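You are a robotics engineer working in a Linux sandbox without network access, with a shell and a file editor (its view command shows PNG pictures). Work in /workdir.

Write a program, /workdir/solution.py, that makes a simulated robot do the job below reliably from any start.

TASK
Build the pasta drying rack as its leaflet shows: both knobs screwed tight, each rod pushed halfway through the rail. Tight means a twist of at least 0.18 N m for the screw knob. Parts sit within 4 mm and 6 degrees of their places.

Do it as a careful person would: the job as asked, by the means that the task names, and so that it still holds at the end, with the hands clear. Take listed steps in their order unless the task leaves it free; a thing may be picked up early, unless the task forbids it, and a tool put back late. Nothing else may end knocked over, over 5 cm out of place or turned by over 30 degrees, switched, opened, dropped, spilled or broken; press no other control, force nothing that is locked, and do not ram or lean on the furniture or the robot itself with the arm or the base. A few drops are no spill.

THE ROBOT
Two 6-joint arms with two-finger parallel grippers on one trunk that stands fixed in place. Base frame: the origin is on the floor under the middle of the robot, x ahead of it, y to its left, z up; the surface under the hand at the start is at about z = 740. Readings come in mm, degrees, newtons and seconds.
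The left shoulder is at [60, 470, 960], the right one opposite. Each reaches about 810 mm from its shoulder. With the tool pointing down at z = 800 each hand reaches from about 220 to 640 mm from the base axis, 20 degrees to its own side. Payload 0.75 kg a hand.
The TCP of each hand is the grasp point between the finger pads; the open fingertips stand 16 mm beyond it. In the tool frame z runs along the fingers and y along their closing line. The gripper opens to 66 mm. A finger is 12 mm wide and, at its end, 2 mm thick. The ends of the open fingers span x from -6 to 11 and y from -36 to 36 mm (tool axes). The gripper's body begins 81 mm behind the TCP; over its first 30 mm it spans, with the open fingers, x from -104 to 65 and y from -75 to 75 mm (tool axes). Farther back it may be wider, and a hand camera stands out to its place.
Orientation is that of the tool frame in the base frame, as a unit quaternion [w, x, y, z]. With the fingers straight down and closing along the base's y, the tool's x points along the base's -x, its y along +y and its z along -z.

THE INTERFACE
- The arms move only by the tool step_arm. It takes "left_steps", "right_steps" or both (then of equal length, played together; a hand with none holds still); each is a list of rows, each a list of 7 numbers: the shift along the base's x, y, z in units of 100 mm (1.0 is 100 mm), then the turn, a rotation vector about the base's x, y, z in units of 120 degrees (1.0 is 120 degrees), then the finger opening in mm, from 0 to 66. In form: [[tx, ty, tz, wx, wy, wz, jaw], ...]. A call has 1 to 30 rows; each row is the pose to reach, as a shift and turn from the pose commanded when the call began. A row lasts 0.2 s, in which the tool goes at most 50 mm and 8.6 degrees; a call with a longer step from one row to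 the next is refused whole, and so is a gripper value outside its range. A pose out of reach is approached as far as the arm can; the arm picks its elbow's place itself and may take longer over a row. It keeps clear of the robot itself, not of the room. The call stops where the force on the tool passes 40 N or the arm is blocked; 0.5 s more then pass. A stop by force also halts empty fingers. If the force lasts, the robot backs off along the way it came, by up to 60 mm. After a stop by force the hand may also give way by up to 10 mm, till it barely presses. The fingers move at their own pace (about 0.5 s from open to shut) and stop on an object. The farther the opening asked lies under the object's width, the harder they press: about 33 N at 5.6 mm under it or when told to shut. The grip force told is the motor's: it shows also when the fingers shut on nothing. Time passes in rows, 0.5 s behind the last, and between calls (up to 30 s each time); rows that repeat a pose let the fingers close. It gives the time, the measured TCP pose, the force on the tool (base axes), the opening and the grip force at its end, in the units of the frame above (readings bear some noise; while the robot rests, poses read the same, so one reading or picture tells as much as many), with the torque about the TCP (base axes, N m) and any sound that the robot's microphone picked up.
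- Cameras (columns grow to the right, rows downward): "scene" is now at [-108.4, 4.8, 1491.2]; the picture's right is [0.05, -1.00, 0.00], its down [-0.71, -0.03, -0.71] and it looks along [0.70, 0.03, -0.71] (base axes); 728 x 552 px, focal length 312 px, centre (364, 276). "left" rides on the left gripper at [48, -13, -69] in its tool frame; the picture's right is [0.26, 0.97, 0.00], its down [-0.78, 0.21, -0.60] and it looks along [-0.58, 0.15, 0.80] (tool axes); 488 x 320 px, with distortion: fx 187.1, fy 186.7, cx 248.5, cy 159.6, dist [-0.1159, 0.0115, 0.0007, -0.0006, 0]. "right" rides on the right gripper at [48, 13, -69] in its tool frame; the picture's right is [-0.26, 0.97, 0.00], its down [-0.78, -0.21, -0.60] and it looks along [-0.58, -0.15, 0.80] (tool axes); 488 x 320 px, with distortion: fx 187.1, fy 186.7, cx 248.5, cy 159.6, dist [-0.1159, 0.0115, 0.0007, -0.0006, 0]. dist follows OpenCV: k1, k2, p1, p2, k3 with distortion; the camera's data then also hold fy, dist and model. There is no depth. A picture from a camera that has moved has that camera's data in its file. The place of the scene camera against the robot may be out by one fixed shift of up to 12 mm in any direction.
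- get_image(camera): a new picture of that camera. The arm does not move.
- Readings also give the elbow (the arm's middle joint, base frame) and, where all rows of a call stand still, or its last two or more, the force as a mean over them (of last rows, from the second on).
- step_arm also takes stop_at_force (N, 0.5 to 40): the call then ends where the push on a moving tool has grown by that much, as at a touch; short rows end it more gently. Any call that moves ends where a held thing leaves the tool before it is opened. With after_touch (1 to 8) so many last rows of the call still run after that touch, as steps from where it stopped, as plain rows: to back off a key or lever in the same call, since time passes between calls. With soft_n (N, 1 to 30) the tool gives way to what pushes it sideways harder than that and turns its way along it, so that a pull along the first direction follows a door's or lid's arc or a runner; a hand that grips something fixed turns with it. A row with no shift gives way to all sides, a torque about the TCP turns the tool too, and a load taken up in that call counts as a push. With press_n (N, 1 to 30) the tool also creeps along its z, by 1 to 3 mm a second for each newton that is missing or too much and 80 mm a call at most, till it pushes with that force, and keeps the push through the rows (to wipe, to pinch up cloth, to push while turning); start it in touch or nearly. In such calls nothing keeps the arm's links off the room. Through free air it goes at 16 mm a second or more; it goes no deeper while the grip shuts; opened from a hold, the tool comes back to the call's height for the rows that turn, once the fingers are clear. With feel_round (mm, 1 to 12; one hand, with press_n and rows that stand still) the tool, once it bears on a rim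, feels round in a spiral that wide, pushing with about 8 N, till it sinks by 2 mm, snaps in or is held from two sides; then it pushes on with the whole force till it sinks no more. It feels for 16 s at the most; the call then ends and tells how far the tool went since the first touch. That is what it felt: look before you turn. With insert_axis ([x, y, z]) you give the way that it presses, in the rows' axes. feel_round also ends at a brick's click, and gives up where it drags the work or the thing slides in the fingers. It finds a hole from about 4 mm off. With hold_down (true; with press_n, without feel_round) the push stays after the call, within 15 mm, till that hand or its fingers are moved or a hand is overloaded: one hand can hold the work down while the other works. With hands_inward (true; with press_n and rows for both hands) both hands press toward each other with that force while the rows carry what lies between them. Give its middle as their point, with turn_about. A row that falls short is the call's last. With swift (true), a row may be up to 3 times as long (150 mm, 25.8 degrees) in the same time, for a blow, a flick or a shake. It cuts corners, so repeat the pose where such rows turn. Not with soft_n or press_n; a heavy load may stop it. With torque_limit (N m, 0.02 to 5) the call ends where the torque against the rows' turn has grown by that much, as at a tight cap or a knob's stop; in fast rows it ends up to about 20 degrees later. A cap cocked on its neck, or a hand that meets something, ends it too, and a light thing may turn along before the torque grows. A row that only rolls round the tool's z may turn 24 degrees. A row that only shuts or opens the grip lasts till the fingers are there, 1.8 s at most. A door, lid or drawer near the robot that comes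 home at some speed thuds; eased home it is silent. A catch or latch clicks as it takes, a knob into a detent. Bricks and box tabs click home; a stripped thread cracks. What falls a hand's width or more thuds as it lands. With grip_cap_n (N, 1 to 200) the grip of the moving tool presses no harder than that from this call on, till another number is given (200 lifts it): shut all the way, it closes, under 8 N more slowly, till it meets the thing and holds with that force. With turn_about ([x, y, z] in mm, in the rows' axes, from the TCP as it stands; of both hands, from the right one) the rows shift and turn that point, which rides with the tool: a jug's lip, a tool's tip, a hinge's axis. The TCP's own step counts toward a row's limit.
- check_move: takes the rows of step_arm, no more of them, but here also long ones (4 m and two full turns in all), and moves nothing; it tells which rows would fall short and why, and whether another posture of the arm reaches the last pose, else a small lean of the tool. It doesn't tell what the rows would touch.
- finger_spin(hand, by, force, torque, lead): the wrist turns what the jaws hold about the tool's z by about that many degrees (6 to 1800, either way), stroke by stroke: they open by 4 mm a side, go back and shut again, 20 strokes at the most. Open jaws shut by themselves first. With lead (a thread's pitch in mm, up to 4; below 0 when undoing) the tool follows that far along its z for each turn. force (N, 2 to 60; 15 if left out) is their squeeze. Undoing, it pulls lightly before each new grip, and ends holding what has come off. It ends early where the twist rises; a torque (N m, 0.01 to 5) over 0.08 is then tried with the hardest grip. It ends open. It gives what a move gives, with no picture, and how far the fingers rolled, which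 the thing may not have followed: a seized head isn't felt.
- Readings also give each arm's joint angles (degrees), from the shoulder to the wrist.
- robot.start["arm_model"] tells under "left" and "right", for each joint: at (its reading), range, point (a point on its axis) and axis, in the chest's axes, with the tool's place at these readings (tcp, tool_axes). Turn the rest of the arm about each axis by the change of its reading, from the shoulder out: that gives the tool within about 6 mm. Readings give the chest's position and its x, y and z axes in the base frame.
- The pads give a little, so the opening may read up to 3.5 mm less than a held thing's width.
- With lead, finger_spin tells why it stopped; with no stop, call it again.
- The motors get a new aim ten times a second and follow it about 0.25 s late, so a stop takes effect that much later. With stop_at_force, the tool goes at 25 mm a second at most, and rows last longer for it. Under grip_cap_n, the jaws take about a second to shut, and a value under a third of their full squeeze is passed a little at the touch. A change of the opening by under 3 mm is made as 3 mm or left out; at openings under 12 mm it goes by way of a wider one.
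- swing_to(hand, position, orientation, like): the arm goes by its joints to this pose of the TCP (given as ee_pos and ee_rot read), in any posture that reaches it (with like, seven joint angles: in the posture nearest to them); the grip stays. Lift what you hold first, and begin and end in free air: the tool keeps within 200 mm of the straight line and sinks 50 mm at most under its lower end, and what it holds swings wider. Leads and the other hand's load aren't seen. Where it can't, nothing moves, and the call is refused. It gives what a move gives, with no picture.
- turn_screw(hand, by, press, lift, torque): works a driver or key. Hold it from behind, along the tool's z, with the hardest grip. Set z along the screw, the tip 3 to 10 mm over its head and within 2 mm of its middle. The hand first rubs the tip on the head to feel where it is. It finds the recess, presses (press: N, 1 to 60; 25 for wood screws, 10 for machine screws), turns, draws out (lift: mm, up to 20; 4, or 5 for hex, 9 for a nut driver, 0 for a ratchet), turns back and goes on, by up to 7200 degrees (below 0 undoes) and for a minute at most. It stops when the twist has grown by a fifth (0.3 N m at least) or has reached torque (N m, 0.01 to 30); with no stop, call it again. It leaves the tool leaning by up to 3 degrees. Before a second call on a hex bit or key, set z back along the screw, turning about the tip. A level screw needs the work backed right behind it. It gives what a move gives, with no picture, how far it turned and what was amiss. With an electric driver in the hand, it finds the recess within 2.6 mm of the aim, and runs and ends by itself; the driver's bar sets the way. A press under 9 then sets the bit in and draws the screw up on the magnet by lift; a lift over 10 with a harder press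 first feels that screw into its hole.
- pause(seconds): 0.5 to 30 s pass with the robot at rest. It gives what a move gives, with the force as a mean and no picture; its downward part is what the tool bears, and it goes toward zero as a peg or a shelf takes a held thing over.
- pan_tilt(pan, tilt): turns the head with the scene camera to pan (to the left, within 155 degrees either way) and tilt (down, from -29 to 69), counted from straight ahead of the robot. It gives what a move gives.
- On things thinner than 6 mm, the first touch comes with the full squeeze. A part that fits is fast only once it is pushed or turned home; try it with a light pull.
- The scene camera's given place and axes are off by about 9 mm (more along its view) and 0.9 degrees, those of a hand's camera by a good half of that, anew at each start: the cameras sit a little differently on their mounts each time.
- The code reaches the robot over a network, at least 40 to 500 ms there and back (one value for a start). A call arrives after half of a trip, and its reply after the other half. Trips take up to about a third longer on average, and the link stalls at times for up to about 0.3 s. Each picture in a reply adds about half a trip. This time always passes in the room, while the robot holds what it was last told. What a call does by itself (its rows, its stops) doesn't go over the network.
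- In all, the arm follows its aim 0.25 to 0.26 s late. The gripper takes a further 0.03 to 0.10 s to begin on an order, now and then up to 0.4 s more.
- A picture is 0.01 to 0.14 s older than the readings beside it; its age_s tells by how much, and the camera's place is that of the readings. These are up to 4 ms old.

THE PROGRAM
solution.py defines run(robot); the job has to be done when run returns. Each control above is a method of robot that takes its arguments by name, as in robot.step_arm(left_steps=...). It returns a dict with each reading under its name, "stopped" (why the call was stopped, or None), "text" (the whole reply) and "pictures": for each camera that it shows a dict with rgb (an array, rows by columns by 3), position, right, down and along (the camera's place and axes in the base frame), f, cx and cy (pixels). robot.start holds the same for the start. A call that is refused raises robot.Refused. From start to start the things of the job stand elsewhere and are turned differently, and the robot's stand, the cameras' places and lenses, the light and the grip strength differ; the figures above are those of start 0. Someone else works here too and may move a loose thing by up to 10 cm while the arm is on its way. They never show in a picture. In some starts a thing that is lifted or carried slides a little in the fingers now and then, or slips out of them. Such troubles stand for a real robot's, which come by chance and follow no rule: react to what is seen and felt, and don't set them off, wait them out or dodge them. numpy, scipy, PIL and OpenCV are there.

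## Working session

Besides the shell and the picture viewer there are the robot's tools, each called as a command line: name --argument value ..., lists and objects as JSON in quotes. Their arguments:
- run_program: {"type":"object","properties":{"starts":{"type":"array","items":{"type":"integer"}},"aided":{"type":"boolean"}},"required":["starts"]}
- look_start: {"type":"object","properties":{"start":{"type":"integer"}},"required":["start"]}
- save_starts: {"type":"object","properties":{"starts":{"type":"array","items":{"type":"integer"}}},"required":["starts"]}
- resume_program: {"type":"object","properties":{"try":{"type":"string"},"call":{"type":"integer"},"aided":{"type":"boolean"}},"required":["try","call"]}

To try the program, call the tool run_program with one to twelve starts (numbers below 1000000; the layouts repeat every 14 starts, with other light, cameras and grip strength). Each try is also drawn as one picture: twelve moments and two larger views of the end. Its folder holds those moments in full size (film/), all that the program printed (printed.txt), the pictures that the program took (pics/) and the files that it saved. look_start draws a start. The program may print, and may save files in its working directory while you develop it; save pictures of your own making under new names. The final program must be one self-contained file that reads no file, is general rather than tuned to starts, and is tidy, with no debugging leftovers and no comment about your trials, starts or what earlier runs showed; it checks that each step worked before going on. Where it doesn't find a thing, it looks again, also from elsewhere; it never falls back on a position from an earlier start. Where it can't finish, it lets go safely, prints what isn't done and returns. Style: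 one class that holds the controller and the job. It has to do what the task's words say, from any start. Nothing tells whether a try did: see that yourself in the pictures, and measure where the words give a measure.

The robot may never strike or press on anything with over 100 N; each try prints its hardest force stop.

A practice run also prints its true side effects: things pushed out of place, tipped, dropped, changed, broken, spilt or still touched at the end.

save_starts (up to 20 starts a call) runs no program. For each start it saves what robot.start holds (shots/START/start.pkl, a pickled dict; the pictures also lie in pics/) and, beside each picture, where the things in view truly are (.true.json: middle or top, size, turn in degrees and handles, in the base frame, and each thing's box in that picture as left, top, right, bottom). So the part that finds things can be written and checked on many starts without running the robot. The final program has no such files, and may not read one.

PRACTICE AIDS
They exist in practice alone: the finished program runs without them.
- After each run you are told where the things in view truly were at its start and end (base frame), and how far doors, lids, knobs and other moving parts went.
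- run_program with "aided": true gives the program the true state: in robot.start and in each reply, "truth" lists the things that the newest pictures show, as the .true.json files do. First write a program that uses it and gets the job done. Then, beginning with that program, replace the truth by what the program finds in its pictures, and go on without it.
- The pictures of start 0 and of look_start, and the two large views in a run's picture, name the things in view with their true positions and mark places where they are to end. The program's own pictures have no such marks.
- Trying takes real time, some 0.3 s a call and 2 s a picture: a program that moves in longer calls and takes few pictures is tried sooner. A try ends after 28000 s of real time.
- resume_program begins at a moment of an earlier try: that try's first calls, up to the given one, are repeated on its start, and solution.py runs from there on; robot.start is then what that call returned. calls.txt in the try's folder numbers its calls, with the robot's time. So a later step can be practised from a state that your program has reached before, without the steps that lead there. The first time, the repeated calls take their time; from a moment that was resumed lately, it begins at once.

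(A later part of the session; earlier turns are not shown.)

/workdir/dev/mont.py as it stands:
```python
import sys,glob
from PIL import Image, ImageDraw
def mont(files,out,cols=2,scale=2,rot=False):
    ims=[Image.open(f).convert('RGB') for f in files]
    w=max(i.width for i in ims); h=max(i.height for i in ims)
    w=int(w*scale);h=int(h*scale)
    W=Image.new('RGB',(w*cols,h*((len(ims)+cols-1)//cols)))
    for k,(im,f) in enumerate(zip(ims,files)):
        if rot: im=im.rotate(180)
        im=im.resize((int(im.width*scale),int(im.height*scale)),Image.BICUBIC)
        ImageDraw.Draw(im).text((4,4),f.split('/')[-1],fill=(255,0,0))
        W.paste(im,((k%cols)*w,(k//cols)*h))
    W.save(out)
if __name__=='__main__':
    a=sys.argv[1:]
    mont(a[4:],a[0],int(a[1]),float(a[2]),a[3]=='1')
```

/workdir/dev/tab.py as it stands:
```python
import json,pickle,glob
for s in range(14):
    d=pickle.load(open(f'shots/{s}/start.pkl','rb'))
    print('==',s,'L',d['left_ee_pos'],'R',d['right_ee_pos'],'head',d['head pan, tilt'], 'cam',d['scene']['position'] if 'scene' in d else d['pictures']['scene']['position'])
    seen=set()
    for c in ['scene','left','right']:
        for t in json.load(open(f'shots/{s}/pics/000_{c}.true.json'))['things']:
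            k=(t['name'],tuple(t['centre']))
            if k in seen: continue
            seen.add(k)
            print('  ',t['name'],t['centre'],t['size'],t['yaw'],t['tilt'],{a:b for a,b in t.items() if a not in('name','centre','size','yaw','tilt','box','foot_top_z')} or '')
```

```bash
cd /workdir; cat dev/proto.py; cat solution.py; python3 dev/tab.py
```

```text
import numpy as np, cv2, pickle
from kin import *
from scipy.ndimage import map_coordinates
np.set_printoptions(suppress=True,linewidth=200,precision=2)
def H(R,p):
    T=np.eye(4);T[:3,:3]=R;T[:3,3]=p;return T
def camT(pic):
    R=np.array([pic['right'],pic['down'],pic['along']]).T
    u,_,v=np.linalg.svd(R); return H(u@v,pic['position'])
def proj(pic,Xc):
    z=np.maximum(Xc[...,2],1e-3); x=Xc[...,0]/z; y=Xc[...,1]/z
    if 'dist' in pic:
        k1,k2,p1,p2,k3=pic['dist']; r=np.minimum(x*x+y*y,9); g=1+k1*r+k2*r*r+k3*r**3
        x,y=x*g+2*p1*x*y+p2*(r+2*x*x), y*g+p1*(r+2*y*y)+2*p2*x*y
    return np.stack([pic['f']*x+pic['cx']-.5,pic.get('fy',pic['f'])*y+pic['cy']-.5],-1)
def box_edges(c,h,mat,step=3,skip_bottom=False,tag=0):
    out=[];c=np.array(c,float);h=np.array(h,float);E=np.eye(3)
    for a in range(3):
        b,d=(a+1)%3,(a+2)%3
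        n=max(2,int((2*h[a]-4)/step)); t=np.linspace(-h[a]+2.5,h[a]-2.5,n)
        for sb in(-1,1):
            for sd in(-1,1):
                n1,n2=E[b]*sb,E[d]*sd
                low=min(n1[2],n2[2])<0
                if skip_bottom and low: continue
                P=c+t[:,None]*E[a]+n1*h[b]+n2*h[d]
                out.append(np.c_[P,np.tile(np.r_[E[a],n1,n2,mat,tag+(1 if low else 2 if a==2 else 0)],(n,1))])
    return np.vstack(out)
G=dict(slab=16,sock=130,col=18,colz=40,post=150,pw=13,rl=148,rw=13,rh=24,bl=155,bw=55)
RAD={'slate base':2.,'square post':1.,'drilled rail':1.}
def models(G):
    M={}
    e=[box_edges([0,0,G['slab']/2],[G['bl'],G['bw'],G['slab']/2],1,tag=10)]
    B=[([0,0,G['slab']/2],[G['bl'],G['bw'],G['slab']/2])]
    for s in(-1,1):
        c=[s*G['sock'],0,(G['slab']+G['colz'])/2];h=[G['col'],G['col'],(G['colz']-G['slab'])/2]
        x=box_edges(c,h,2,skip_bottom=True,tag=20); x=x[x[:,13]==20]; e.append(x); B.append((c,h))
    M['slate base']=(np.vstack(e),B)
    c=[0,0,G['post']/2];h=[G['pw'],G['pw'],G['post']/2]; M['square post']=(box_edges(c,h,0,tag=30),[(c,h)])
    c=[0,0,G['rh']/2];h=[G['rl'],G['rw'],G['rh']/2]; M['drilled rail']=(box_edges(c,h,0,tag=40),[(c,h)])
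    return M
def norm_img(rgb):
    im=rgb.astype(np.float32); v=im.mean(2); w=np.median(im[v>np.percentile(v,60)],axis=0)
    return im/w
def wood(c): return np.clip(((c[...,0]-c[...,2])/(c[...,0]+c[...,2]+.08)-.2)/.1,0,1)*np.clip((c[...,0]-.2)/.08,0,1)
def samples(pic,Tc,objs,M):
    out=[]
    for k,(name,T) in enumerate(objs):
        e=M[name][0]; R=T[:3,:3]; P=e[:,:3]@R.T+T[:3,3]; v=Tc[:3,3]-P; v/=np.linalg.norm(v,axis=1)[:,None]
        n1=e[:,6:9]@R.T;n2=e[:,9:12]@R.T; a=(n1*v).sum(1); b=(n2*v).sum(1)
        sil=(a>0)!=(b>0)
        m=np.cross(e[:,3:6]@R.T,v); m/=np.linalg.norm(m,axis=1)[:,None]; m*=np.sign((m*(n1+n2)).sum(1))[:,None]
        dP=(m-n1-n2)*(e[:,12:13]!=2)
        ok=np.where(e[:,12]==2,a+b>0,sil&(np.maximum(a,b)>.12))
        ok&=(e[:,12]!=2)|((np.where(n1[:,2]>.5,a,b))>.2)
        for name2,T2 in objs:
            for c,h in M[name2][1]:
                o=(P-T2[:3,3])@T2[:3,:3]-c; d=v@T2[:3,:3]; d=np.where(np.abs(d)<1e-9,1e-9,d)
                hh=np.array(h)+(-.3 if T2 is T else 3)
                t1=(-hh-o)/d;t2=(hh-o)/d; lo=np.minimum(t1,t2).max(1); hi=np.maximum(t1,t2).min(1)
                ok&=~((hi>lo)&(hi>1))
        P=P+dP*RAD[name]
        Xc=(P-Tc[:3,3])@Tc[:3,:3]; uv=proj(pic,Xc)
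        t=proj(pic,Xc+.1*(e[:,3:6]@R.T)@Tc[:3,:3])-uv; L=np.linalg.norm(t,axis=1); n=np.c_[t[:,1],-t[:,0]]/np.maximum(L,1e-9)[:,None]
        o=np.where((e[:,12]==2)[:,None],np.where(n1[:,2:3]>.5,n2,n1),n1+n2)
        o=proj(pic,Xc+.1*o@Tc[:3,:3])-uv; n*=np.sign((n*o).sum(1))[:,None]
        hh,ww=pic['rgb'].shape[:2]
        ok&=(Xc[:,2]>20)&(uv[:,0]>4)&(uv[:,0]<ww-5)&(uv[:,1]>4)&(uv[:,1]<hh-5)&(np.hypot(Xc[:,0],Xc[:,1])<2.2*Xc[:,2])
        if 'mask' in pic:
            ok[ok]=~pic['mask'][uv[ok,1].round().astype(int),uv[ok,0].round().astype(int)]
        i=np.nonzero(ok)[0]
        out.append(np.c_[P[i],uv[i],n[i],e[i,12],e[i,13],np.minimum(1,L[i]*10),np.full(len(i),k),i,dP[i]])
    return np.vstack(out)
def cands(pic,S,L):
    im=pic['im']; s=np.arange(-L-3,L+3.01,.5); uv=S[:,3:5];n=S[:,5:7];t=np.c_[-n[:,1],n[:,0]]
    pr=0
    for k in(-1,0,1):
        q=(uv[:,None]+s[None,:,None]*n[:,None]+k*t[:,None]).astype(np.float32)
        pr=pr+cv2.remap(im,q[...,0],q[...,1],cv2.INTER_CUBIC,borderMode=cv2.BORDER_REPLICATE)/3
    d=pr[:,4:]-pr[:,:-4]; d=d[:,2:-2]; inn=pr[:,1:-7]; out=pr[:,7:-1]; s=s[4:-4]
    mag=np.linalg.norm(d,axis=2); m=S[:,7:8]; db=d.mean(2)
    okc=np.where(m==0,(wood(inn)>.5)&(wood(out)<.5),np.where(m==1,(inn.mean(2)<.45)&(wood(inn)<.5)&(db>.12)&(wood(out)<.5),(db<-.08)&(wood(inn)<.5)&(out.mean(2)<.45)))
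    a,b,c=mag[:,:-2],mag[:,1:-1],mag[:,2:]
    pk=(b>a)&(b>=c)&(b>.12)&okc[:,1:-1]
    pos=s[1:-1]+.25*(a-c)/np.minimum(a-2*b+c,-1e-6)
    pos=np.where(pk,pos,1e3); i=np.argsort(np.abs(pos),axis=1)[:,:4]
    return np.take_along_axis(pos,i,1)
def expm(d): return H(rv(d[3:]),d[:3])
def fitcam(pic,Tc,objs,M,sig=(6,3),Ls=(22,10,5,3,2),rng=np.random.default_rng(0)):
    P0=np.diag([sig[0]]*3+[sig[1]]*3)**2.; T0=Tc.copy(); x=np.zeros(6)
    for it,L in enumerate(Ls):
        S=samples(pic,Tc,objs,M)
        if len(S)<10: return Tc,S,np.zeros(len(S)),np.zeros(len(S)),P0
        c=cands(pic,S,L)
        def f(x):
            T=T0@expm(x); return ((proj(pic,(S[:,:3]-T[:3,3])@T[:3,:3])-S[:,3:5])*S[:,5:7]).sum(1)
        J=np.array([(f(x+e*.01))/.01 for e in np.eye(6)]).T
        d=np.zeros(6)
        if it==0 and L>8:
            hyp=rng.multivariate_normal(np.zeros(6),P0,1500); u=hyp@J.T
            sc=(np.exp(-np.abs(u[:,:,None]-c[None]).min(2)**2/18)*S[:,9]).sum(1); d=hyp[sc.argmax()]
        for k in range(8):
            r=c-(J@d)[:,None]; r=np.take_along_axis(r,np.abs(r).argmin(1)[:,None],1)[:,0]
            cc=max(1.2,L*.4*.8**k); w=np.clip(1-(r/cc)**2,0,1)**2*S[:,9]/.5**2
            A=J.T@(w[:,None]*J)+np.linalg.inv(P0); d=d+np.linalg.solve(A,J.T@(w*r)-np.linalg.solve(P0,x+d))
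        x=x+d; Tc=T0@expm(x)
    return Tc,S,r,w,np.linalg.inv(A)
def draw(pic,S,w,z=2):
    im=cv2.resize(pic['rgb'],None,fx=z,fy=z,interpolation=cv2.INTER_CUBIC)
    for s,k in zip(S,w): cv2.circle(im,(int((s[3]+.5)*z),int((s[4]+.5)*z)),1,(0,255,0) if k>0 else (255,0,0),-1)
    return im
def grid(ims,cols,path):
    from PIL import Image
    h=max(i.shape[0] for i in ims);w=max(i.shape[1] for i in ims)
    W=np.zeros((h*((len(ims)+cols-1)//cols),w*cols,3),np.uint8)
    for k,i in enumerate(ims): W[k//cols*h:k//cols*h+i.shape[0],k%cols*w:k%cols*w+i.shape[1]]=i
    Image.fromarray(W).save(path)
def truth_objs(s):
    import json
    return [(t['name'],H(rv([0,0,t['yaw']]),[*t['centre'][:2],740])) for t in json.load(open(f'../shots/{s%14}/pics/000_scene.true.json'))['things'] if t['name'] in('slate base','square post','drilled rail')]
import numpy as np
from scipy.spatial.transform import Rotation as Rot
def rv(v): return Rot.from_rotvec(np.radians(v)).as_matrix()
def torv(R): return np.degrees(Rot.from_matrix(R).as_rotvec())
def q2R(q): return Rot.from_quat([q[1],q[2],q[3],q[0]]).as_matrix()
def R2q(R):
    q=Rot.from_matrix(R).as_quat(); return [float(q[3]),float(q[0]),float(q[1]),float(q[2])]
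DOWN=np.diag([-1.,1,-1])
def down(yaw=0,pitch=0): return rv([0,0,yaw])@rv([0,-pitch,0])@DOWN
LT=199.7
T0=np.array([[0,0,1.],[0,1,0],[-1,0,0]])  # tool axes when pointing +x
def fk(h,q,jac=False):
    s=1 if h=='right' else -1
    p=np.array([60,-470.*s,960]); R=np.eye(3); P=[];A=[]
    for ax,off,a in (([0,0,s],[0,0,0],q[0]),([0,1,0],[0,0,0],q[1]),([0,1,0],[59.55,0,300],q[2]-90),([s,0,0],[200,0,0],q[3]),([0,1,0],[100,0,0],q[4]),([s,0,0],[0,0,0],q[5])):
        p=p+R@np.array(off,float); P.append(p); A.append(R@np.array(ax,float)); R=R@rv(np.array(ax,float)*a)
    p=p+R@np.array([LT,0,0]); R=R@T0
    if not jac: return p,R
    J=np.array([np.r_[np.cross(a,p-o)*np.pi/180,a] for a,o in zip(A,P)]).T
    return p,R,J,P
def ik(h,p,R,q0):
    q=np.array(q0,float)
    for i in range(30):
        a,b,J,_=fk(h,q,True); e=np.r_[p-a,torv(R@b.T)]
        if np.abs(e).max()<1e-5: break
        d=np.linalg.lstsq(J,e,rcond=None)[0]; q+=d*min(1,20/np.abs(d).max())
    return q
def qr(r,h): return np.delete(np.array(r[h+'_joint angles']),2)
import pickle
def ik0(h,p,R):
    s=1 if h=='right' else -1
    w=np.array(p,float)-R[:,2]*LT-[60,-470*s,960]
    r=np.hypot(w[0],w[1]); d=np.hypot(r,w[2]); a=np.hypot(59.55,300)
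    if d>a+300-4: return None
    q1=np.degrees(np.arctan2(w[1],w[0]))*s
    sh=np.degrees(np.arctan2(w[2],r)+np.arccos((a*a+d*d-300**2)/(2*a*d)))
    q2=90-sh-11.227; q3=180-np.degrees(np.arccos((a*a+300**2-d*d)/(2*a*300)))+11.227
    M=(rv([0,0,q1*s])@rv([0,q2+q3-90,0])).T@R@T0.T
    e=Rot.from_matrix(M).as_euler('XYX',degrees=True)
    return np.array([q1,q2,q3,e[0]*s,e[1],e[2]*s])
class C:
    def __init__(s,robot):
        s.r=robot; s.last=robot.start
        s.cmd={h:[np.array(robot.start[h+'_ee_pos'],float),q2R(robot.start[h+'_ee_rot'])] for h in('left','right')}
        s.jaw={h:66. for h in('left','right')}
        s.log=[]
    def pose(s,h): return np.array(s.last[h+'_ee_pos']),q2R(s.last[h+'_ee_rot'])
    def move(s,h,p=None,R=None,jaw=None,step=40,rot=8,hold=0,**kw):
        p0,R0=s.cmd[h]
        p=p0 if p is None else np.array(p,float); R=R0 if R is None else R
        if jaw is not None: s.jaw[h]=jaw
        w=torv(R@R0.T); d=p-p0
        n=int(max(1,np.ceil(np.linalg.norm(d)/step),np.ceil(np.linalg.norm(w)/rot)))
        ts=list(np.arange(1,n+1)/n)+[1.]*hold; t0=0
        while ts:
            c,ts=ts[:30],ts[30:]
            rows=[[*(d*(t-t0)/100),*(w*(t-t0)/120),s.jaw[h]] for t in c]
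            s.last=s.r.step_arm(**{h+'_steps':[[float(x) for x in r] for r in rows]},**kw)
            t0=c[-1]
            if s.last['stopped']: print('STOP',s.last['stopped']); break
        s.cmd[h]=[p0+d*t0,rv(w*t0)@R0]
        pp,RR=s.pose(h)
        print(h,'cmd',s.cmd[h][0].round(1),'err',(pp-s.cmd[h][0]).round(1),torv(RR@s.cmd[h][1].T).round(1),'F',s.last[h+'_wrist_force'],s.last[h+'_wrist_torque'],'w',s.last[h+'_gripper_width'],'t',s.last['time'])
        return s.last
    def pic(s,cam):
        r=s.r.get_image(camera=cam); s.log.append(dict(cam=cam,pic=r['pictures'][cam],truth=r.get('truth'),r={k:v for k,v in s.last.items() if k not in('pictures','truth')},cmd={k:[v[0].copy(),v[1].copy()] for k,v in s.cmd.items()})); return r
    def save(s): pickle.dump(s.log,open('log.pkl','wb'))
def run(robot):
    import io,contextlib
    with contextlib.redirect_stdout(io.StringIO()): run2(robot)
def run2(robot):
    c=C(robot); rng=np.random.default_rng(1)
    for h,sg in(('left',1),('right',-1)):
        c.move(h,[330,400*sg,1150],down(0,0)); c.move(h,[500,420*sg,1250],down(0,75))
        for j in(66,48,30,12,0):
            c.move(h,jaw=j,hold=1); c.pic(h)
        c.move(h,jaw=66)
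    c.save()
    h='left'; p0=[400,100,1040]; R0=down(0,0)
    c.move(h,[330,300,1100],R0)
    r=robot.swing_to(hand=h,position=p0,orientation=R2q(R0)); qc=ik(h,np.array(p0,float),R0,qr(r,h)); log=[]
    def go(qs):
        nonlocal qc
        p,R=fk(h,qc); rows=[]
        for q in qs:
            a,b=fk(h,q); rows.append([*map(float,(a-p)/100),*map(float,torv(b@R.T)/120),66.])
        r=robot.step_arm(**{h+'_steps':rows}); qc=np.array(qs[-1])
        return ik(h,np.array(r[h+'_ee_pos']),q2R(r[h+'_ee_rot']),qr(r,h)),r
    q,r=go([qc]); lo=np.array([-.15,.1,.05,-.1,-.05,-.35]); hi=np.array([.15,1.9,.75,.1,.35,.35])
    for k in range(12):
        pt=np.array(p0)+rng.uniform(-12,12,3); qt=ik(h,pt,R0,q)
        for it in range(4):
            d=qt-q; c2=np.where(d>.06,qt-lo,np.where(d<-.06,qt-hi,qc)); q0=q; c0=qc.copy()
            n=[1,3][k%2]
            q,r=go([qc+(c2-qc)*(i+1)/n for i in range(n)]); e=q-qc
            log.append(dict(k=k,it=it,q0=q0,c0=c0,q=q,c=qc.copy(),qt=qt,dp=np.array(r[h+'_ee_pos'])-pt,t=r['time']))
            up=(q-q0>.15)|(e<lo); dn=(q-q0<-.15)|(e>hi)
            lo=np.where(up,lo+.6*(e-lo),lo); hi=np.where(dn,hi+.6*(e-hi),hi)
    pickle.dump(log,open('fine.pkl','wb'))
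== 0 L [424.0, 422.4, 1045.1] R [384.9, -626.6, 942.0] head [2.8, 45.1] cam [-108.4    4.8 1491.2]
   slate base [381.0, 98.0, 760.0] [310.0, 110.0, 40.0] 124.0 0 
   square post [473.0, -149.0, 832.0] [26.0, 26.0, 185.0] -120.0 0 
   square post [626.0, -43.0, 832.0] [26.0, 26.0, 185.0] -69.0 0 
   drilled rail [549.0, -213.0, 752.0] [296.0, 26.0, 24.0] -179.0 0 
   drying rod [476.0, 519.0, 758.0] [12.0, 12.0, 220.0] -80.0 90 
   drying rod [481.0, 489.0, 758.0] [12.0, 12.0, 220.0] -80.0 90 
   drying rod [487.0, 460.0, 758.0] [12.0, 12.0, 220.0] -80.0 90 
   drying rod [492.0, 430.0, 758.0] [12.0, 12.0, 220.0] -80.0 90 
   drying rod [497.0, 401.0, 758.0] [12.0, 12.0, 220.0] -80.0 90 
   drying rod [502.0, 371.0, 758.0] [12.0, 12.0, 220.0] -80.0 90 
   drying rod [508.0, 342.0, 758.0] [12.0, 12.0, 220.0] -80.0 90 
   screw knob [580.0, -296.0, 754.0] [32.0, 32.0, 28.0] -12.0 0 
   screw knob [588.0, 80.0, 754.0] [32.0, 32.0, 28.0] 60.0 0 
   icing nozzle [457.0, -525.0, 760.0] [22.0, 22.0, 40.0] -90.0 0 
   cookie press caddy [500.0, -720.0, 754.0] [300.0, 100.0, 28.0] -90.0 0 
   icing nozzle [445.0, -470.0, 760.0] [22.0, 22.0, 40.0] -90.0 0 
== 1 L [346.1, 234.5, 1049.8] R [349.3, -58.6, 1023.1] head [5.8, 50.2] cam [-114.8    9.2 1482.8]
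   slate base [463.0, 88.0, 760.0] [310.0, 110.0, 40.0] 156.0 0 
   square post [703.0, -42.0, 832.0] [26.0, 26.0, 185.0] -110.0 0 
   square post [541.0, -119.0, 832.0] [26.0, 26.0, 185.0] -89.0 0 
   drilled rail [637.0, -245.0, 752.0] [296.0, 26.0, 24.0] 178.0 0 
   drying rod [461.0, 451.0, 758.0] [12.0, 12.0, 220.0] -126.0 90 
   drying rod [443.0, 427.0, 758.0] [12.0, 12.0, 220.0] -126.0 90 
   drying rod [426.0, 403.0, 758.0] [12.0, 12.0, 220.0] -126.0 90 
   drying rod [408.0, 378.0, 758.0] [12.0, 12.0, 220.0] -126.0 90 
   drying rod [391.0, 354.0, 758.0] [12.0, 12.0, 220.0] -126.0 90 
   drying rod [373.0, 330.0, 758.0] [12.0, 12.0, 220.0] -126.0 90 
   drying rod [356.0, 305.0, 758.0] [12.0, 12.0, 220.0] -126.0 90 
   screw knob [365.0, -157.0, 754.0] [32.0, 32.0, 28.0] 149.0 0 
   screw knob [483.0, -140.0, 754.0] [32.0, 32.0, 28.0] 166.0 0 
   rod rest [409.0, 380.0, 749.0] [220.0, 152.0, 18.0] -126.0 0 
   icing nozzle [445.0, -360.0, 760.0] [22.0, 22.0, 40.0] -90.0 0 
== 2 L [328.0, 134.4, 999.3] R [328.6, -132.2, 1030.0] head [11.1, 50.5] cam [-116.4   17.8 1482.4]
   slate base [473.0, -69.0, 760.0] [310.0, 110.0, 40.0] 176.0 0 
   square post [579.0, -178.0, 832.0] [26.0, 26.0, 185.0] -87.0 0 
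   square post [698.0, -142.0, 832.0] [26.0, 26.0, 185.0] -91.0 0 
   drilled rail [671.0, -256.0, 752.0] [296.0, 26.0, 24.0] -4.0 0 
   drying rod [383.0, 453.0, 758.0] [12.0, 12.0, 220.0] -71.0 90 
   drying rod [393.0, 425.0, 758.0] [12.0, 12.0, 220.0] -71.0 90 
   drying rod [402.0, 397.0, 758.0] [12.0, 12.0, 220.0] -71.0 90 
   drying rod [412.0, 368.0, 758.0] [12.0, 12.0, 220.0] -71.0 90 
   drying rod [421.0, 340.0, 758.0] [12.0, 12.0, 220.0] -71.0 90 
   drying rod [431.0, 311.0, 758.0] [12.0, 12.0, 220.0] -71.0 90 
   drying rod [441.0, 283.0, 758.0] [12.0, 12.0, 220.0] -71.0 90 
   screw knob [424.0, 46.0, 754.0] [32.0, 32.0, 28.0] 103.0 0 
   screw knob [324.0, -195.0, 754.0] [32.0, 32.0, 28.0] -35.0 0 
   rod rest [411.0, 370.0, 749.0] [220.0, 152.0, 18.0] -71.0 0 
   icing nozzle [445.0, -410.0, 760.0] [22.0, 22.0, 40.0] -90.0 0 
   icing nozzle [457.0, -465.0, 760.0] [22.0, 22.0, 40.0] -90.0 0 
== 3 L [345.3, 236.7, 1077.9] R [350.3, -55.0, 983.8] head [4.9, 42.9] cam [-106.3    8.5 1495.2]
   slate base [562.0, 112.0, 760.0] [310.0, 110.0, 40.0] -3.0 0 
   square post [575.0, -182.0, 832.0] [26.0, 26.0, 185.0] -95.0 0 
   square post [673.0, -115.0, 832.0] [26.0, 26.0, 185.0] -114.0 0 
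   drilled rail [666.0, -366.0, 752.0] [296.0, 26.0, 24.0] -29.0 0 
   drying rod [520.0, 418.0, 758.0] [12.0, 12.0, 220.0] -54.0 90 
   drying rod [538.0, 394.0, 758.0] [12.0, 12.0, 220.0] -54.0 90 
   drying rod [556.0, 370.0, 758.0] [12.0, 12.0, 220.0] -54.0 90 
   drying rod [574.0, 346.0, 758.0] [12.0, 12.0, 220.0] -54.0 90 
   drying rod [591.0, 322.0, 758.0] [12.0, 12.0, 220.0] -54.0 90 
   drying rod [609.0, 298.0, 758.0] [12.0, 12.0, 220.0] -54.0 90 
   drying rod [627.0, 274.0, 758.0] [12.0, 12.0, 220.0] -54.0 90 
   screw knob [440.0, -116.0, 754.0] [32.0, 32.0, 28.0] -142.0 0 
   screw knob [386.0, -11.0, 754.0] [32.0, 32.0, 28.0] 37.0 0 
   rod rest [573.0, 347.0, 749.0] [220.0, 152.0, 18.0] -54.0 0 
== 4 L [376.2, 324.7, 982.9] R [375.8, -650.4, 1034.8] head [9.5, 52.5] cam [-118.5   14.8 1479.2]
   slate base [429.0, 209.0, 760.0] [310.0, 110.0, 40.0] 179.0 0 
   square post [554.0, -115.0, 832.0] [26.0, 26.0, 185.0] -128.0 0 
   square post [723.0, -77.0, 832.0] [26.0, 26.0, 185.0] -102.0 0 
   drilled rail [644.0, -297.0, 752.0] [296.0, 26.0, 24.0] -164.0 0 
   drying rod [480.0, 490.0, 758.0] [12.0, 12.0, 220.0] -87.0 90 
   drying rod [481.0, 460.0, 758.0] [12.0, 12.0, 220.0] -87.0 90 
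   drying rod [483.0, 430.0, 758.0] [12.0, 12.0, 220.0] -87.0 90 
   drying rod [485.0, 400.0, 758.0] [12.0, 12.0, 220.0] -87.0 90 
   drying rod [487.0, 370.0, 758.0] [12.0, 12.0, 220.0] -87.0 90 
   drying rod [488.0, 340.0, 758.0] [12.0, 12.0, 220.0] -87.0 90 
   drying rod [490.0, 310.0, 758.0] [12.0, 12.0, 220.0] -87.0 90 
   screw knob [333.0, -202.0, 754.0] [32.0, 32.0, 28.0] -53.0 0 
   screw knob [616.0, -168.0, 754.0] [32.0, 32.0, 28.0] -70.0 0 
   rod rest [485.0, 402.0, 749.0] [220.0, 152.0, 18.0] -87.0 0 
   icing nozzle [457.0, -525.0, 760.0] [22.0, 22.0, 40.0] -90.0 0 
   cookie press caddy [500.0, -720.0, 754.0] [300.0, 100.0, 28.0] -90.0 0 
== 5 L [330.2, 129.4, 985.7] R [381.1, -171.6, 999.5] head [-9.9, 56.7] cam [-124.3  -14.3 1472.8]
   slate base [554.0, -66.0, 760.0] [310.0, 110.0, 40.0] -16.0 0 
   square post [641.0, -197.0, 832.0] [26.0, 26.0, 185.0] -88.0 0 
   square post [711.0, -238.0, 832.0] [26.0, 26.0, 185.0] -82.0 0 
   drilled rail [585.0, -329.0, 752.0] [296.0, 26.0, 24.0] -174.0 0 
   drying rod [469.0, 290.0, 758.0] [12.0, 12.0, 220.0] -72.0 90 
   drying rod [478.0, 261.0, 758.0] [12.0, 12.0, 220.0] -72.0 90 
   drying rod [488.0, 233.0, 758.0] [12.0, 12.0, 220.0] -72.0 90 
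   drying rod [497.0, 204.0, 758.0] [12.0, 12.0, 220.0] -72.0 90 
   drying rod [507.0, 176.0, 758.0] [12.0, 12.0, 220.0] -72.0 90 
   drying rod [516.0, 147.0, 758.0] [12.0, 12.0, 220.0] -72.0 90 
   drying rod [526.0, 119.0, 758.0] [12.0, 12.0, 220.0] -72.0 90 
   screw knob [484.0, -210.0, 754.0] [32.0, 32.0, 28.0] -160.0 0 
   screw knob [588.0, -233.0, 754.0] [32.0, 32.0, 28.0] -52.0 0 
   rod rest [497.0, 206.0, 749.0] [220.0, 152.0, 18.0] -72.0 0 
   icing nozzle [495.0, -460.0, 760.0] [22.0, 22.0, 40.0] -90.0 0 
   icing nozzle [507.0, -515.0, 760.0] [22.0, 22.0, 40.0] -90.0 0 
== 6 L [406.9, 388.4, 988.8] R [346.3, -73.8, 1005.7] head [7.3, 39.1] cam [-103.    13.4 1501.9]
   slate base [455.0, 109.0, 760.0] [310.0, 110.0, 40.0] -87.0 0 
   square post [559.0, -82.0, 832.0] [26.0, 26.0, 185.0] -119.0 0 
   square post [729.0, -121.0, 832.0] [26.0, 26.0, 185.0] -108.0 0 
   drilled rail [626.0, -276.0, 752.0] [296.0, 26.0, 24.0] 27.0 0 
   drying rod [547.0, 533.0, 758.0] [12.0, 12.0, 220.0] -105.0 90 
   drying rod [540.0, 504.0, 758.0] [12.0, 12.0, 220.0] -105.0 90 
   drying rod [532.0, 475.0, 758.0] [12.0, 12.0, 220.0] -105.0 90 
   drying rod [524.0, 446.0, 758.0] [12.0, 12.0, 220.0] -105.0 90 
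   drying rod [516.0, 417.0, 758.0] [12.0, 12.0, 220.0] -105.0 90 
   drying rod [508.0, 388.0, 758.0] [12.0, 12.0, 220.0] -105.0 90 
   drying rod [501.0, 359.0, 758.0] [12.0, 12.0, 220.0] -105.0 90 
   screw knob [561.0, 189.0, 754.0] [32.0, 32.0, 28.0] 20.0 0 
   screw knob [616.0, 121.0, 754.0] [32.0, 32.0, 28.0] 145.0 0 
   rod rest [524.0, 447.0, 749.0] [220.0, 152.0, 18.0] -105.0 0 
   icing nozzle [445.0, -360.0, 760.0] [22.0, 22.0, 40.0] -90.0 0 
   pasta rack leaflet [812.0, 326.0, 873.0] [420.0, 193.0, 265.0] -92.0 0 
== 7 L [295.9, 414.7, 1047.3] R [353.3, 18.2, 953.6] head [13.9, 50.1] cam [-116.9   22.3 1483. ]
   slate base [374.0, 171.0, 760.0] [310.0, 110.0, 40.0] -93.0 0 
   square post [483.0, -61.0, 832.0] [26.0, 26.0, 185.0] -120.0 0 
   square post [713.0, 98.0, 832.0] [26.0, 26.0, 185.0] -83.0 0 
   drilled rail [447.0, -162.0, 752.0] [296.0, 26.0, 24.0] -11.0 0 
   drying rod [477.0, 555.0, 758.0] [12.0, 12.0, 220.0] -87.0 90 
   drying rod [478.0, 525.0, 758.0] [12.0, 12.0, 220.0] -87.0 90 
   drying rod [479.0, 495.0, 758.0] [12.0, 12.0, 220.0] -87.0 90 
   drying rod [481.0, 465.0, 758.0] [12.0, 12.0, 220.0] -87.0 90 
   drying rod [482.0, 435.0, 758.0] [12.0, 12.0, 220.0] -87.0 90 
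   drying rod [483.0, 405.0, 758.0] [12.0, 12.0, 220.0] -87.0 90 
   drying rod [485.0, 375.0, 758.0] [12.0, 12.0, 220.0] -87.0 90 
   screw knob [500.0, 34.0, 754.0] [32.0, 32.0, 28.0] -113.0 0 
   screw knob [507.0, 263.0, 754.0] [32.0, 32.0, 28.0] 32.0 0 
   icing nozzle [445.0, -260.0, 760.0] [22.0, 22.0, 40.0] -90.0 0 
   rod rest [480.0, 467.0, 749.0] [220.0, 152.0, 18.0] -87.0 0 
   icing nozzle [457.0, -315.0, 760.0] [22.0, 22.0, 40.0] -90.0 0 
== 8 L [347.7, 233.1, 1058.2] R [342.4, -90.0, 1020.3] head [-1.4, 46.0] cam [-109.4   -2.4 1489.8]
   slate base [608.0, 33.0, 760.0] [310.0, 110.0, 40.0] -60.0 0 
   square post [527.0, -194.0, 832.0] [26.0, 26.0, 185.0] -123.0 0 
   square post [662.0, -240.0, 832.0] [26.0, 26.0, 185.0] -123.0 0 
   drilled rail [553.0, -326.0, 752.0] [296.0, 26.0, 24.0] 6.0 0 
   drying rod [525.0, 429.0, 758.0] [12.0, 12.0, 220.0] -126.0 90 
   drying rod [508.0, 405.0, 758.0] [12.0, 12.0, 220.0] -126.0 90 
   drying rod [490.0, 381.0, 758.0] [12.0, 12.0, 220.0] -126.0 90 
   drying rod [472.0, 357.0, 758.0] [12.0, 12.0, 220.0] -126.0 90 
   drying rod [454.0, 333.0, 758.0] [12.0, 12.0, 220.0] -126.0 90 
   drying rod [437.0, 308.0, 758.0] [12.0, 12.0, 220.0] -126.0 90 
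   drying rod [419.0, 284.0, 758.0] [12.0, 12.0, 220.0] -126.0 90 
   screw knob [404.0, -95.0, 754.0] [32.0, 32.0, 28.0] -109.0 0 
   screw knob [392.0, -1.0, 754.0] [32.0, 32.0, 28.0] 119.0 0 
   rod rest [473.0, 358.0, 749.0] [220.0, 152.0, 18.0] -126.0 0 
   icing nozzle [495.0, -410.0, 760.0] [22.0, 22.0, 40.0] -90.0 0 
== 9 L [415.9, 328.5, 1032.0] R [282.4, -64.8, 1063.9] head [8.7, 46.9] cam [-111.5   14.6 1488.2]
   slate base [449.0, 97.0, 760.0] [310.0, 110.0, 40.0] 97.0 0 
   square post [642.0, -37.0, 832.0] [26.0, 26.0, 185.0] -100.0 0 
   square post [701.0, -69.0, 832.0] [26.0, 26.0, 185.0] -90.0 0 
   drilled rail [521.0, -214.0, 752.0] [296.0, 26.0, 24.0] -1.0 0 
   drying rod [509.0, 488.0, 758.0] [12.0, 12.0, 220.0] -92.0 90 
   drying rod [508.0, 458.0, 758.0] [12.0, 12.0, 220.0] -92.0 90 
   drying rod [507.0, 428.0, 758.0] [12.0, 12.0, 220.0] -92.0 90 
   drying rod [505.0, 398.0, 758.0] [12.0, 12.0, 220.0] -92.0 90 
   drying rod [504.0, 368.0, 758.0] [12.0, 12.0, 220.0] -92.0 90 
   drying rod [503.0, 338.0, 758.0] [12.0, 12.0, 220.0] -92.0 90 
   drying rod [502.0, 308.0, 758.0] [12.0, 12.0, 220.0] -92.0 90 
   screw knob [518.0, -335.0, 754.0] [32.0, 32.0, 28.0] 143.0 0 
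   screw knob [617.0, -114.0, 754.0] [32.0, 32.0, 28.0] 43.0 0 
   rod rest [505.0, 399.0, 749.0] [220.0, 152.0, 18.0] -92.0 0 
   pasta rack leaflet [795.0, 325.0, 873.0] [420.0, 193.0, 265.0] -88.0 0 
== 10 L [357.0, 218.4, 1024.2] R [342.6, -89.8, 1024.2] head [10.6, 55.0] cam [-122.1   15.9 1475.4]
   slate base [553.0, 3.0, 760.0] [310.0, 110.0, 40.0] 180.0 0 
   square post [449.0, -108.0, 832.0] [26.0, 26.0, 185.0] -113.0 0 
   square post [710.0, -131.0, 832.0] [26.0, 26.0, 185.0] -124.0 0 
   drilled rail [587.0, -253.0, 752.0] [296.0, 26.0, 24.0] 176.0 0 
   drying rod [415.0, 514.0, 758.0] [12.0, 12.0, 220.0] -78.0 90 
   drying rod [422.0, 485.0, 758.0] [12.0, 12.0, 220.0] -78.0 90 
   drying rod [428.0, 456.0, 758.0] [12.0, 12.0, 220.0] -78.0 90 
   drying rod [434.0, 426.0, 758.0] [12.0, 12.0, 220.0] -78.0 90 
   drying rod [440.0, 397.0, 758.0] [12.0, 12.0, 220.0] -78.0 90 
   drying rod [446.0, 368.0, 758.0] [12.0, 12.0, 220.0] -78.0 90 
   drying rod [453.0, 338.0, 758.0] [12.0, 12.0, 220.0] -78.0 90 
   screw knob [298.0, -79.0, 754.0] [32.0, 32.0, 28.0] -176.0 0 
   screw knob [569.0, 145.0, 754.0] [32.0, 32.0, 28.0] -148.0 0 
   rod rest [434.0, 428.0, 749.0] [220.0, 152.0, 18.0] -78.0 0 
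   icing nozzle [445.0, -360.0, 760.0] [22.0, 22.0, 40.0] -90.0 0 
   icing nozzle [457.0, -415.0, 760.0] [22.0, 22.0, 40.0] -90.0 0 
== 11 L [455.2, 296.9, 1000.6] R [284.3, -58.0, 1079.8] head [11.8, 47.6] cam [-113.1   19.5 1487.1]
   slate base [474.0, 68.0, 760.0] [310.0, 110.0, 40.0] 121.0 0 
   square post [547.0, -131.0, 832.0] [26.0, 26.0, 185.0] -87.0 0 
   square post [653.0, -128.0, 832.0] [26.0, 26.0, 185.0] -62.0 0 
   drilled rail [493.0, -279.0, 752.0] [296.0, 26.0, 24.0] -5.0 0 
   drying rod [473.0, 473.0, 758.0] [12.0, 12.0, 220.0] -65.0 90 
   drying rod [486.0, 445.0, 758.0] [12.0, 12.0, 220.0] -65.0 90 
   drying rod [499.0, 418.0, 758.0] [12.0, 12.0, 220.0] -65.0 90 
   drying rod [511.0, 391.0, 758.0] [12.0, 12.0, 220.0] -65.0 90 
   drying rod [524.0, 364.0, 758.0] [12.0, 12.0, 220.0] -65.0 90 
   drying rod [536.0, 336.0, 758.0] [12.0, 12.0, 220.0] -65.0 90 
   drying rod [549.0, 309.0, 758.0] [12.0, 12.0, 220.0] -65.0 90 
   screw knob [431.0, -163.0, 754.0] [32.0, 32.0, 28.0] 126.0 0 
   screw knob [626.0, -186.0, 754.0] [32.0, 32.0, 28.0] 5.0 0 
   rod rest [510.0, 392.0, 749.0] [220.0, 152.0, 18.0] -65.0 0 
   pasta rack leaflet [804.0, 262.0, 873.0] [420.0, 193.0, 265.0] -84.0 0 
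== 12 L [334.7, 116.7, 1047.6] R [362.9, -208.5, 1018.9] head [-2.8, 53.1] cam [-118.2   -4.4 1478.1]
   slate base [486.0, -13.0, 760.0] [310.0, 110.0, 40.0] 30.0 0 
   square post [489.0, -200.0, 832.0] [26.0, 26.0, 185.0] -82.0 0 
   square post [655.0, -230.0, 832.0] [26.0, 26.0, 185.0] -125.0 0 
   drilled rail [590.0, -289.0, 752.0] [296.0, 26.0, 24.0] 4.0 0 
   drying rod [412.0, 409.0, 758.0] [12.0, 12.0, 220.0] -81.0 90 
   drying rod [417.0, 380.0, 758.0] [12.0, 12.0, 220.0] -81.0 90 
   drying rod [422.0, 350.0, 758.0] [12.0, 12.0, 220.0] -81.0 90 
   drying rod [426.0, 320.0, 758.0] [12.0, 12.0, 220.0] -81.0 90 
   drying rod [431.0, 291.0, 758.0] [12.0, 12.0, 220.0] -81.0 90 
   drying rod [436.0, 261.0, 758.0] [12.0, 12.0, 220.0] -81.0 90 
   drying rod [441.0, 232.0, 758.0] [12.0, 12.0, 220.0] -81.0 90 
   screw knob [590.0, -424.0, 754.0] [32.0, 32.0, 28.0] 156.0 0 
   screw knob [455.0, -355.0, 754.0] [32.0, 32.0, 28.0] 161.0 0 
   rod rest [426.0, 322.0, 749.0] [220.0, 152.0, 18.0] -81.0 0 
   icing nozzle [445.0, -460.0, 760.0] [22.0, 22.0, 40.0] -90.0 0 
   icing nozzle [457.0, -515.0, 760.0] [22.0, 22.0, 40.0] -90.0 0 
== 13 L [321.4, 149.1, 1055.4] R [395.0, -137.1, 975.5] head [-0.4, 48.9] cam [-1.1270e+02 -6.0000e-01  1.4849e+03]
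   slate base [598.0, 16.0, 760.0] [310.0, 110.0, 40.0] -90.0 0 
   square post [511.0, -246.0, 832.0] [26.0, 26.0, 185.0] -53.0 0 
   square post [744.0, -167.0, 832.0] [26.0, 26.0, 185.0] -119.0 0 
   drilled rail [718.0, -315.0, 752.0] [296.0, 26.0, 24.0] -2.0 0 
   drying rod [525.0, 429.0, 758.0] [12.0, 12.0, 220.0] -92.0 90 
   drying rod [524.0, 399.0, 758.0] [12.0, 12.0, 220.0] -92.0 90 
   drying rod [523.0, 369.0, 758.0] [12.0, 12.0, 220.0] -92.0 90 
   drying rod [522.0, 339.0, 758.0] [12.0, 12.0, 220.0] -92.0 90 
   drying rod [521.0, 309.0, 758.0] [12.0, 12.0, 220.0] -92.0 90 
   drying rod [520.0, 279.0, 758.0] [12.0, 12.0, 220.0] -92.0 90 
   drying rod [519.0, 249.0, 758.0] [12.0, 12.0, 220.0] -92.0 90 
   screw knob [426.0, 47.0, 754.0] [32.0, 32.0, 28.0] 58.0 0 
   screw knob [313.0, -178.0, 754.0] [32.0, 32.0, 28.0] -102.0 0 
   icing nozzle [495.0, -460.0, 760.0] [22.0, 22.0, 40.0] -90.0 0 
   rod rest [522.0, 341.0, 749.0] [220.0, 152.0, 18.0] -92.0 0 
```

```bash
cd /workdir; ls runs/003_start0/pics runs/003_start0 runs/005_start0; ls start0/pics; cat shots/0/pics/000_scene.true.json | head -c 3000
```

```text
runs/003_start0:
calls.txt
film
film.png
log.pkl
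pics
printed.txt
solution.py

runs/003_start0/pics:
000_left.json
000_left.png
000_right.json
000_right.png
000_scene.json
000_scene.png
002_left.json
002_left.png
004_left.json
004_left.png
006_left.json
006_left.png
009_left.json
009_left.png
011_left.json
011_left.png
014_left.json
014_left.png
016_left.json
016_left.png
018_left.json
018_left.png
022_left.json
022_left.png
027_right.json
027_right.png
030_right.json
030_right.png
032_right.json
032_right.png
034_right.json
034_right.png
038_scene.json
038_scene.png

runs/005_start0:
calls.txt
film
film.png
log.pkl
pics
printed.txt
solution.py
000_left.json
000_left.png
000_right.json
000_right.png
000_scene.json
000_scene.png
{"time_s": 0.0, "things": [{"name": "slate base", "centre": [381.0, 98.0, 760.0], "size": [310.0, 110.0, 40.0], "yaw": 124.0, "tilt": 0, "foot_top_z": [740.0, 780.0], "box": [280, 300, 394, 378]}, {"name": "square post", "centre": [473.0, -149.0, 832.0], "size": [26.0, 26.0, 185.0], "yaw": -120.0, "tilt": 0, "foot_top_z": [740.0, 925.0], "box": [418, 271, 437, 319]}, {"name": "square post", "centre": [626.0, -43.0, 832.0], "size": [26.0, 26.0, 185.0], "yaw": -69.0, "tilt": 0, "foot_top_z": [740.0, 925.0], "box": [384, 234, 396, 281]}, {"name": "drilled rail", "centre": [549.0, -213.0, 752.0], "size": [296.0, 26.0, 24.0], "yaw": -179.0, "tilt": 0, "foot_top_z": [740.0, 764.0], "box": [432, 260, 455, 336]}, {"name": "drying rod", "centre": [476.0, 519.0, 758.0], "size": [12.0, 12.0, 220.0], "yaw": -80.0, "tilt": 90, "foot_top_z": [750.0, 765.0], "box": [196, 276, 216, 332]}, {"name": "drying rod", "centre": [481.0, 489.0, 758.0], "size": [12.0, 12.0, 220.0], "yaw": -80.0, "tilt": 90, "foot_top_z": [750.0, 765.0], "box": [207, 275, 226, 331]}, {"name": "drying rod", "centre": [487.0, 460.0, 758.0],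 "size": [12.0, 12.0, 220.0], "yaw": -80.0, "tilt": 90, "foot_top_z": [750.0, 765.0], "box": [218, 274, 235, 330]}, {"name": "drying rod", "centre": [492.0, 430.0, 758.0], "size": [12.0, 12.0, 220.0], "yaw": -80.0, "tilt": 90, "foot_top_z": [750.0, 765.0], "box": [228, 273, 244, 329]}, {"name": "drying rod", "centre": [497.0, 401.0, 758.0], "size": [12.0, 12.0, 220.0], "yaw": -80.0, "tilt": 90, "foot_top_z": [750.0, 765.0], "box": [239, 273, 253, 328]}, {"name": "drying rod", "centre": [502.0, 371.0, 758.0], "size": [12.0, 12.0, 220.0], "yaw": -80.0, "tilt": 90, "foot_top_z": [750.0, 765.0], "box": [250, 272, 262, 327]}, {"name": "drying rod", "centre": [508.0, 342.0, 758.0], "size": [12.0, 12.0, 220.0], "yaw": -80.0, "tilt": 90, "foot_top_z": [750.0, 765.0], "box": [260, 271, 271, 326]}, {"name": "screw knob", "centre": [580.0, -296.0, 754.0], "size": [32.0, 32.0, 28.0], "yaw": -12.0, "tilt": 0, "foot_top_z": [740.0, 768.0], "box": [462, 282, 473, 293]}, {"name": "screw knob", "centre": [588.0, 80.0, 754.0], "size": [32.0, 32.0, 28.0], "yaw": 60.0, "tilt": 0, "foot_top_z": [740.0, 768.0], "box": [346, 276, 356, 287]}, {"name": "icing nozzle", "centre": [457.0, -525.0, 760.0], "size": [22.0, 22.0, 40.0], "yaw": -90.0, "tilt": 0, "foot_top_z": [740.0, 780.0], "box": [548, 315, 559, 327]}, {"name": "cookie press caddy", "centre": [500.0, -720.0, 754.0], "size": [300.0, 100.0, 28.0], "yaw": -90.0, "tilt": 0, "foot_top_z": [740.0, 768.0], "box": [556, 298, 677, 330]}, {"name": "icing nozzle", "centre": [445.0, -470.0, 760.0], "size": [22.0, 22.0, 40.0], "yaw": -90.0, "tilt": 0, "foot_top_z": [740.0, 780.0], "box": [530, 318, 541, 330]}]}
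```

View /workdir/start0/pics/000_scene.png

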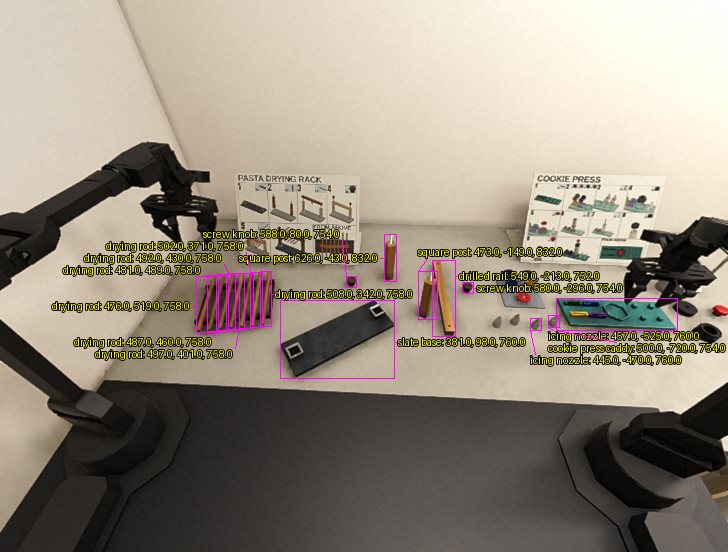

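```bash
cd /workdir; python3 dev/mont.py dev/m.png 4 0.9 1 runs/003_start0/pics/0{02,04,06,09,11,14,16,18,22}_left.png runs/003_start0/pics/0{27,30,32}_right.png
```

```text
(no output)
```

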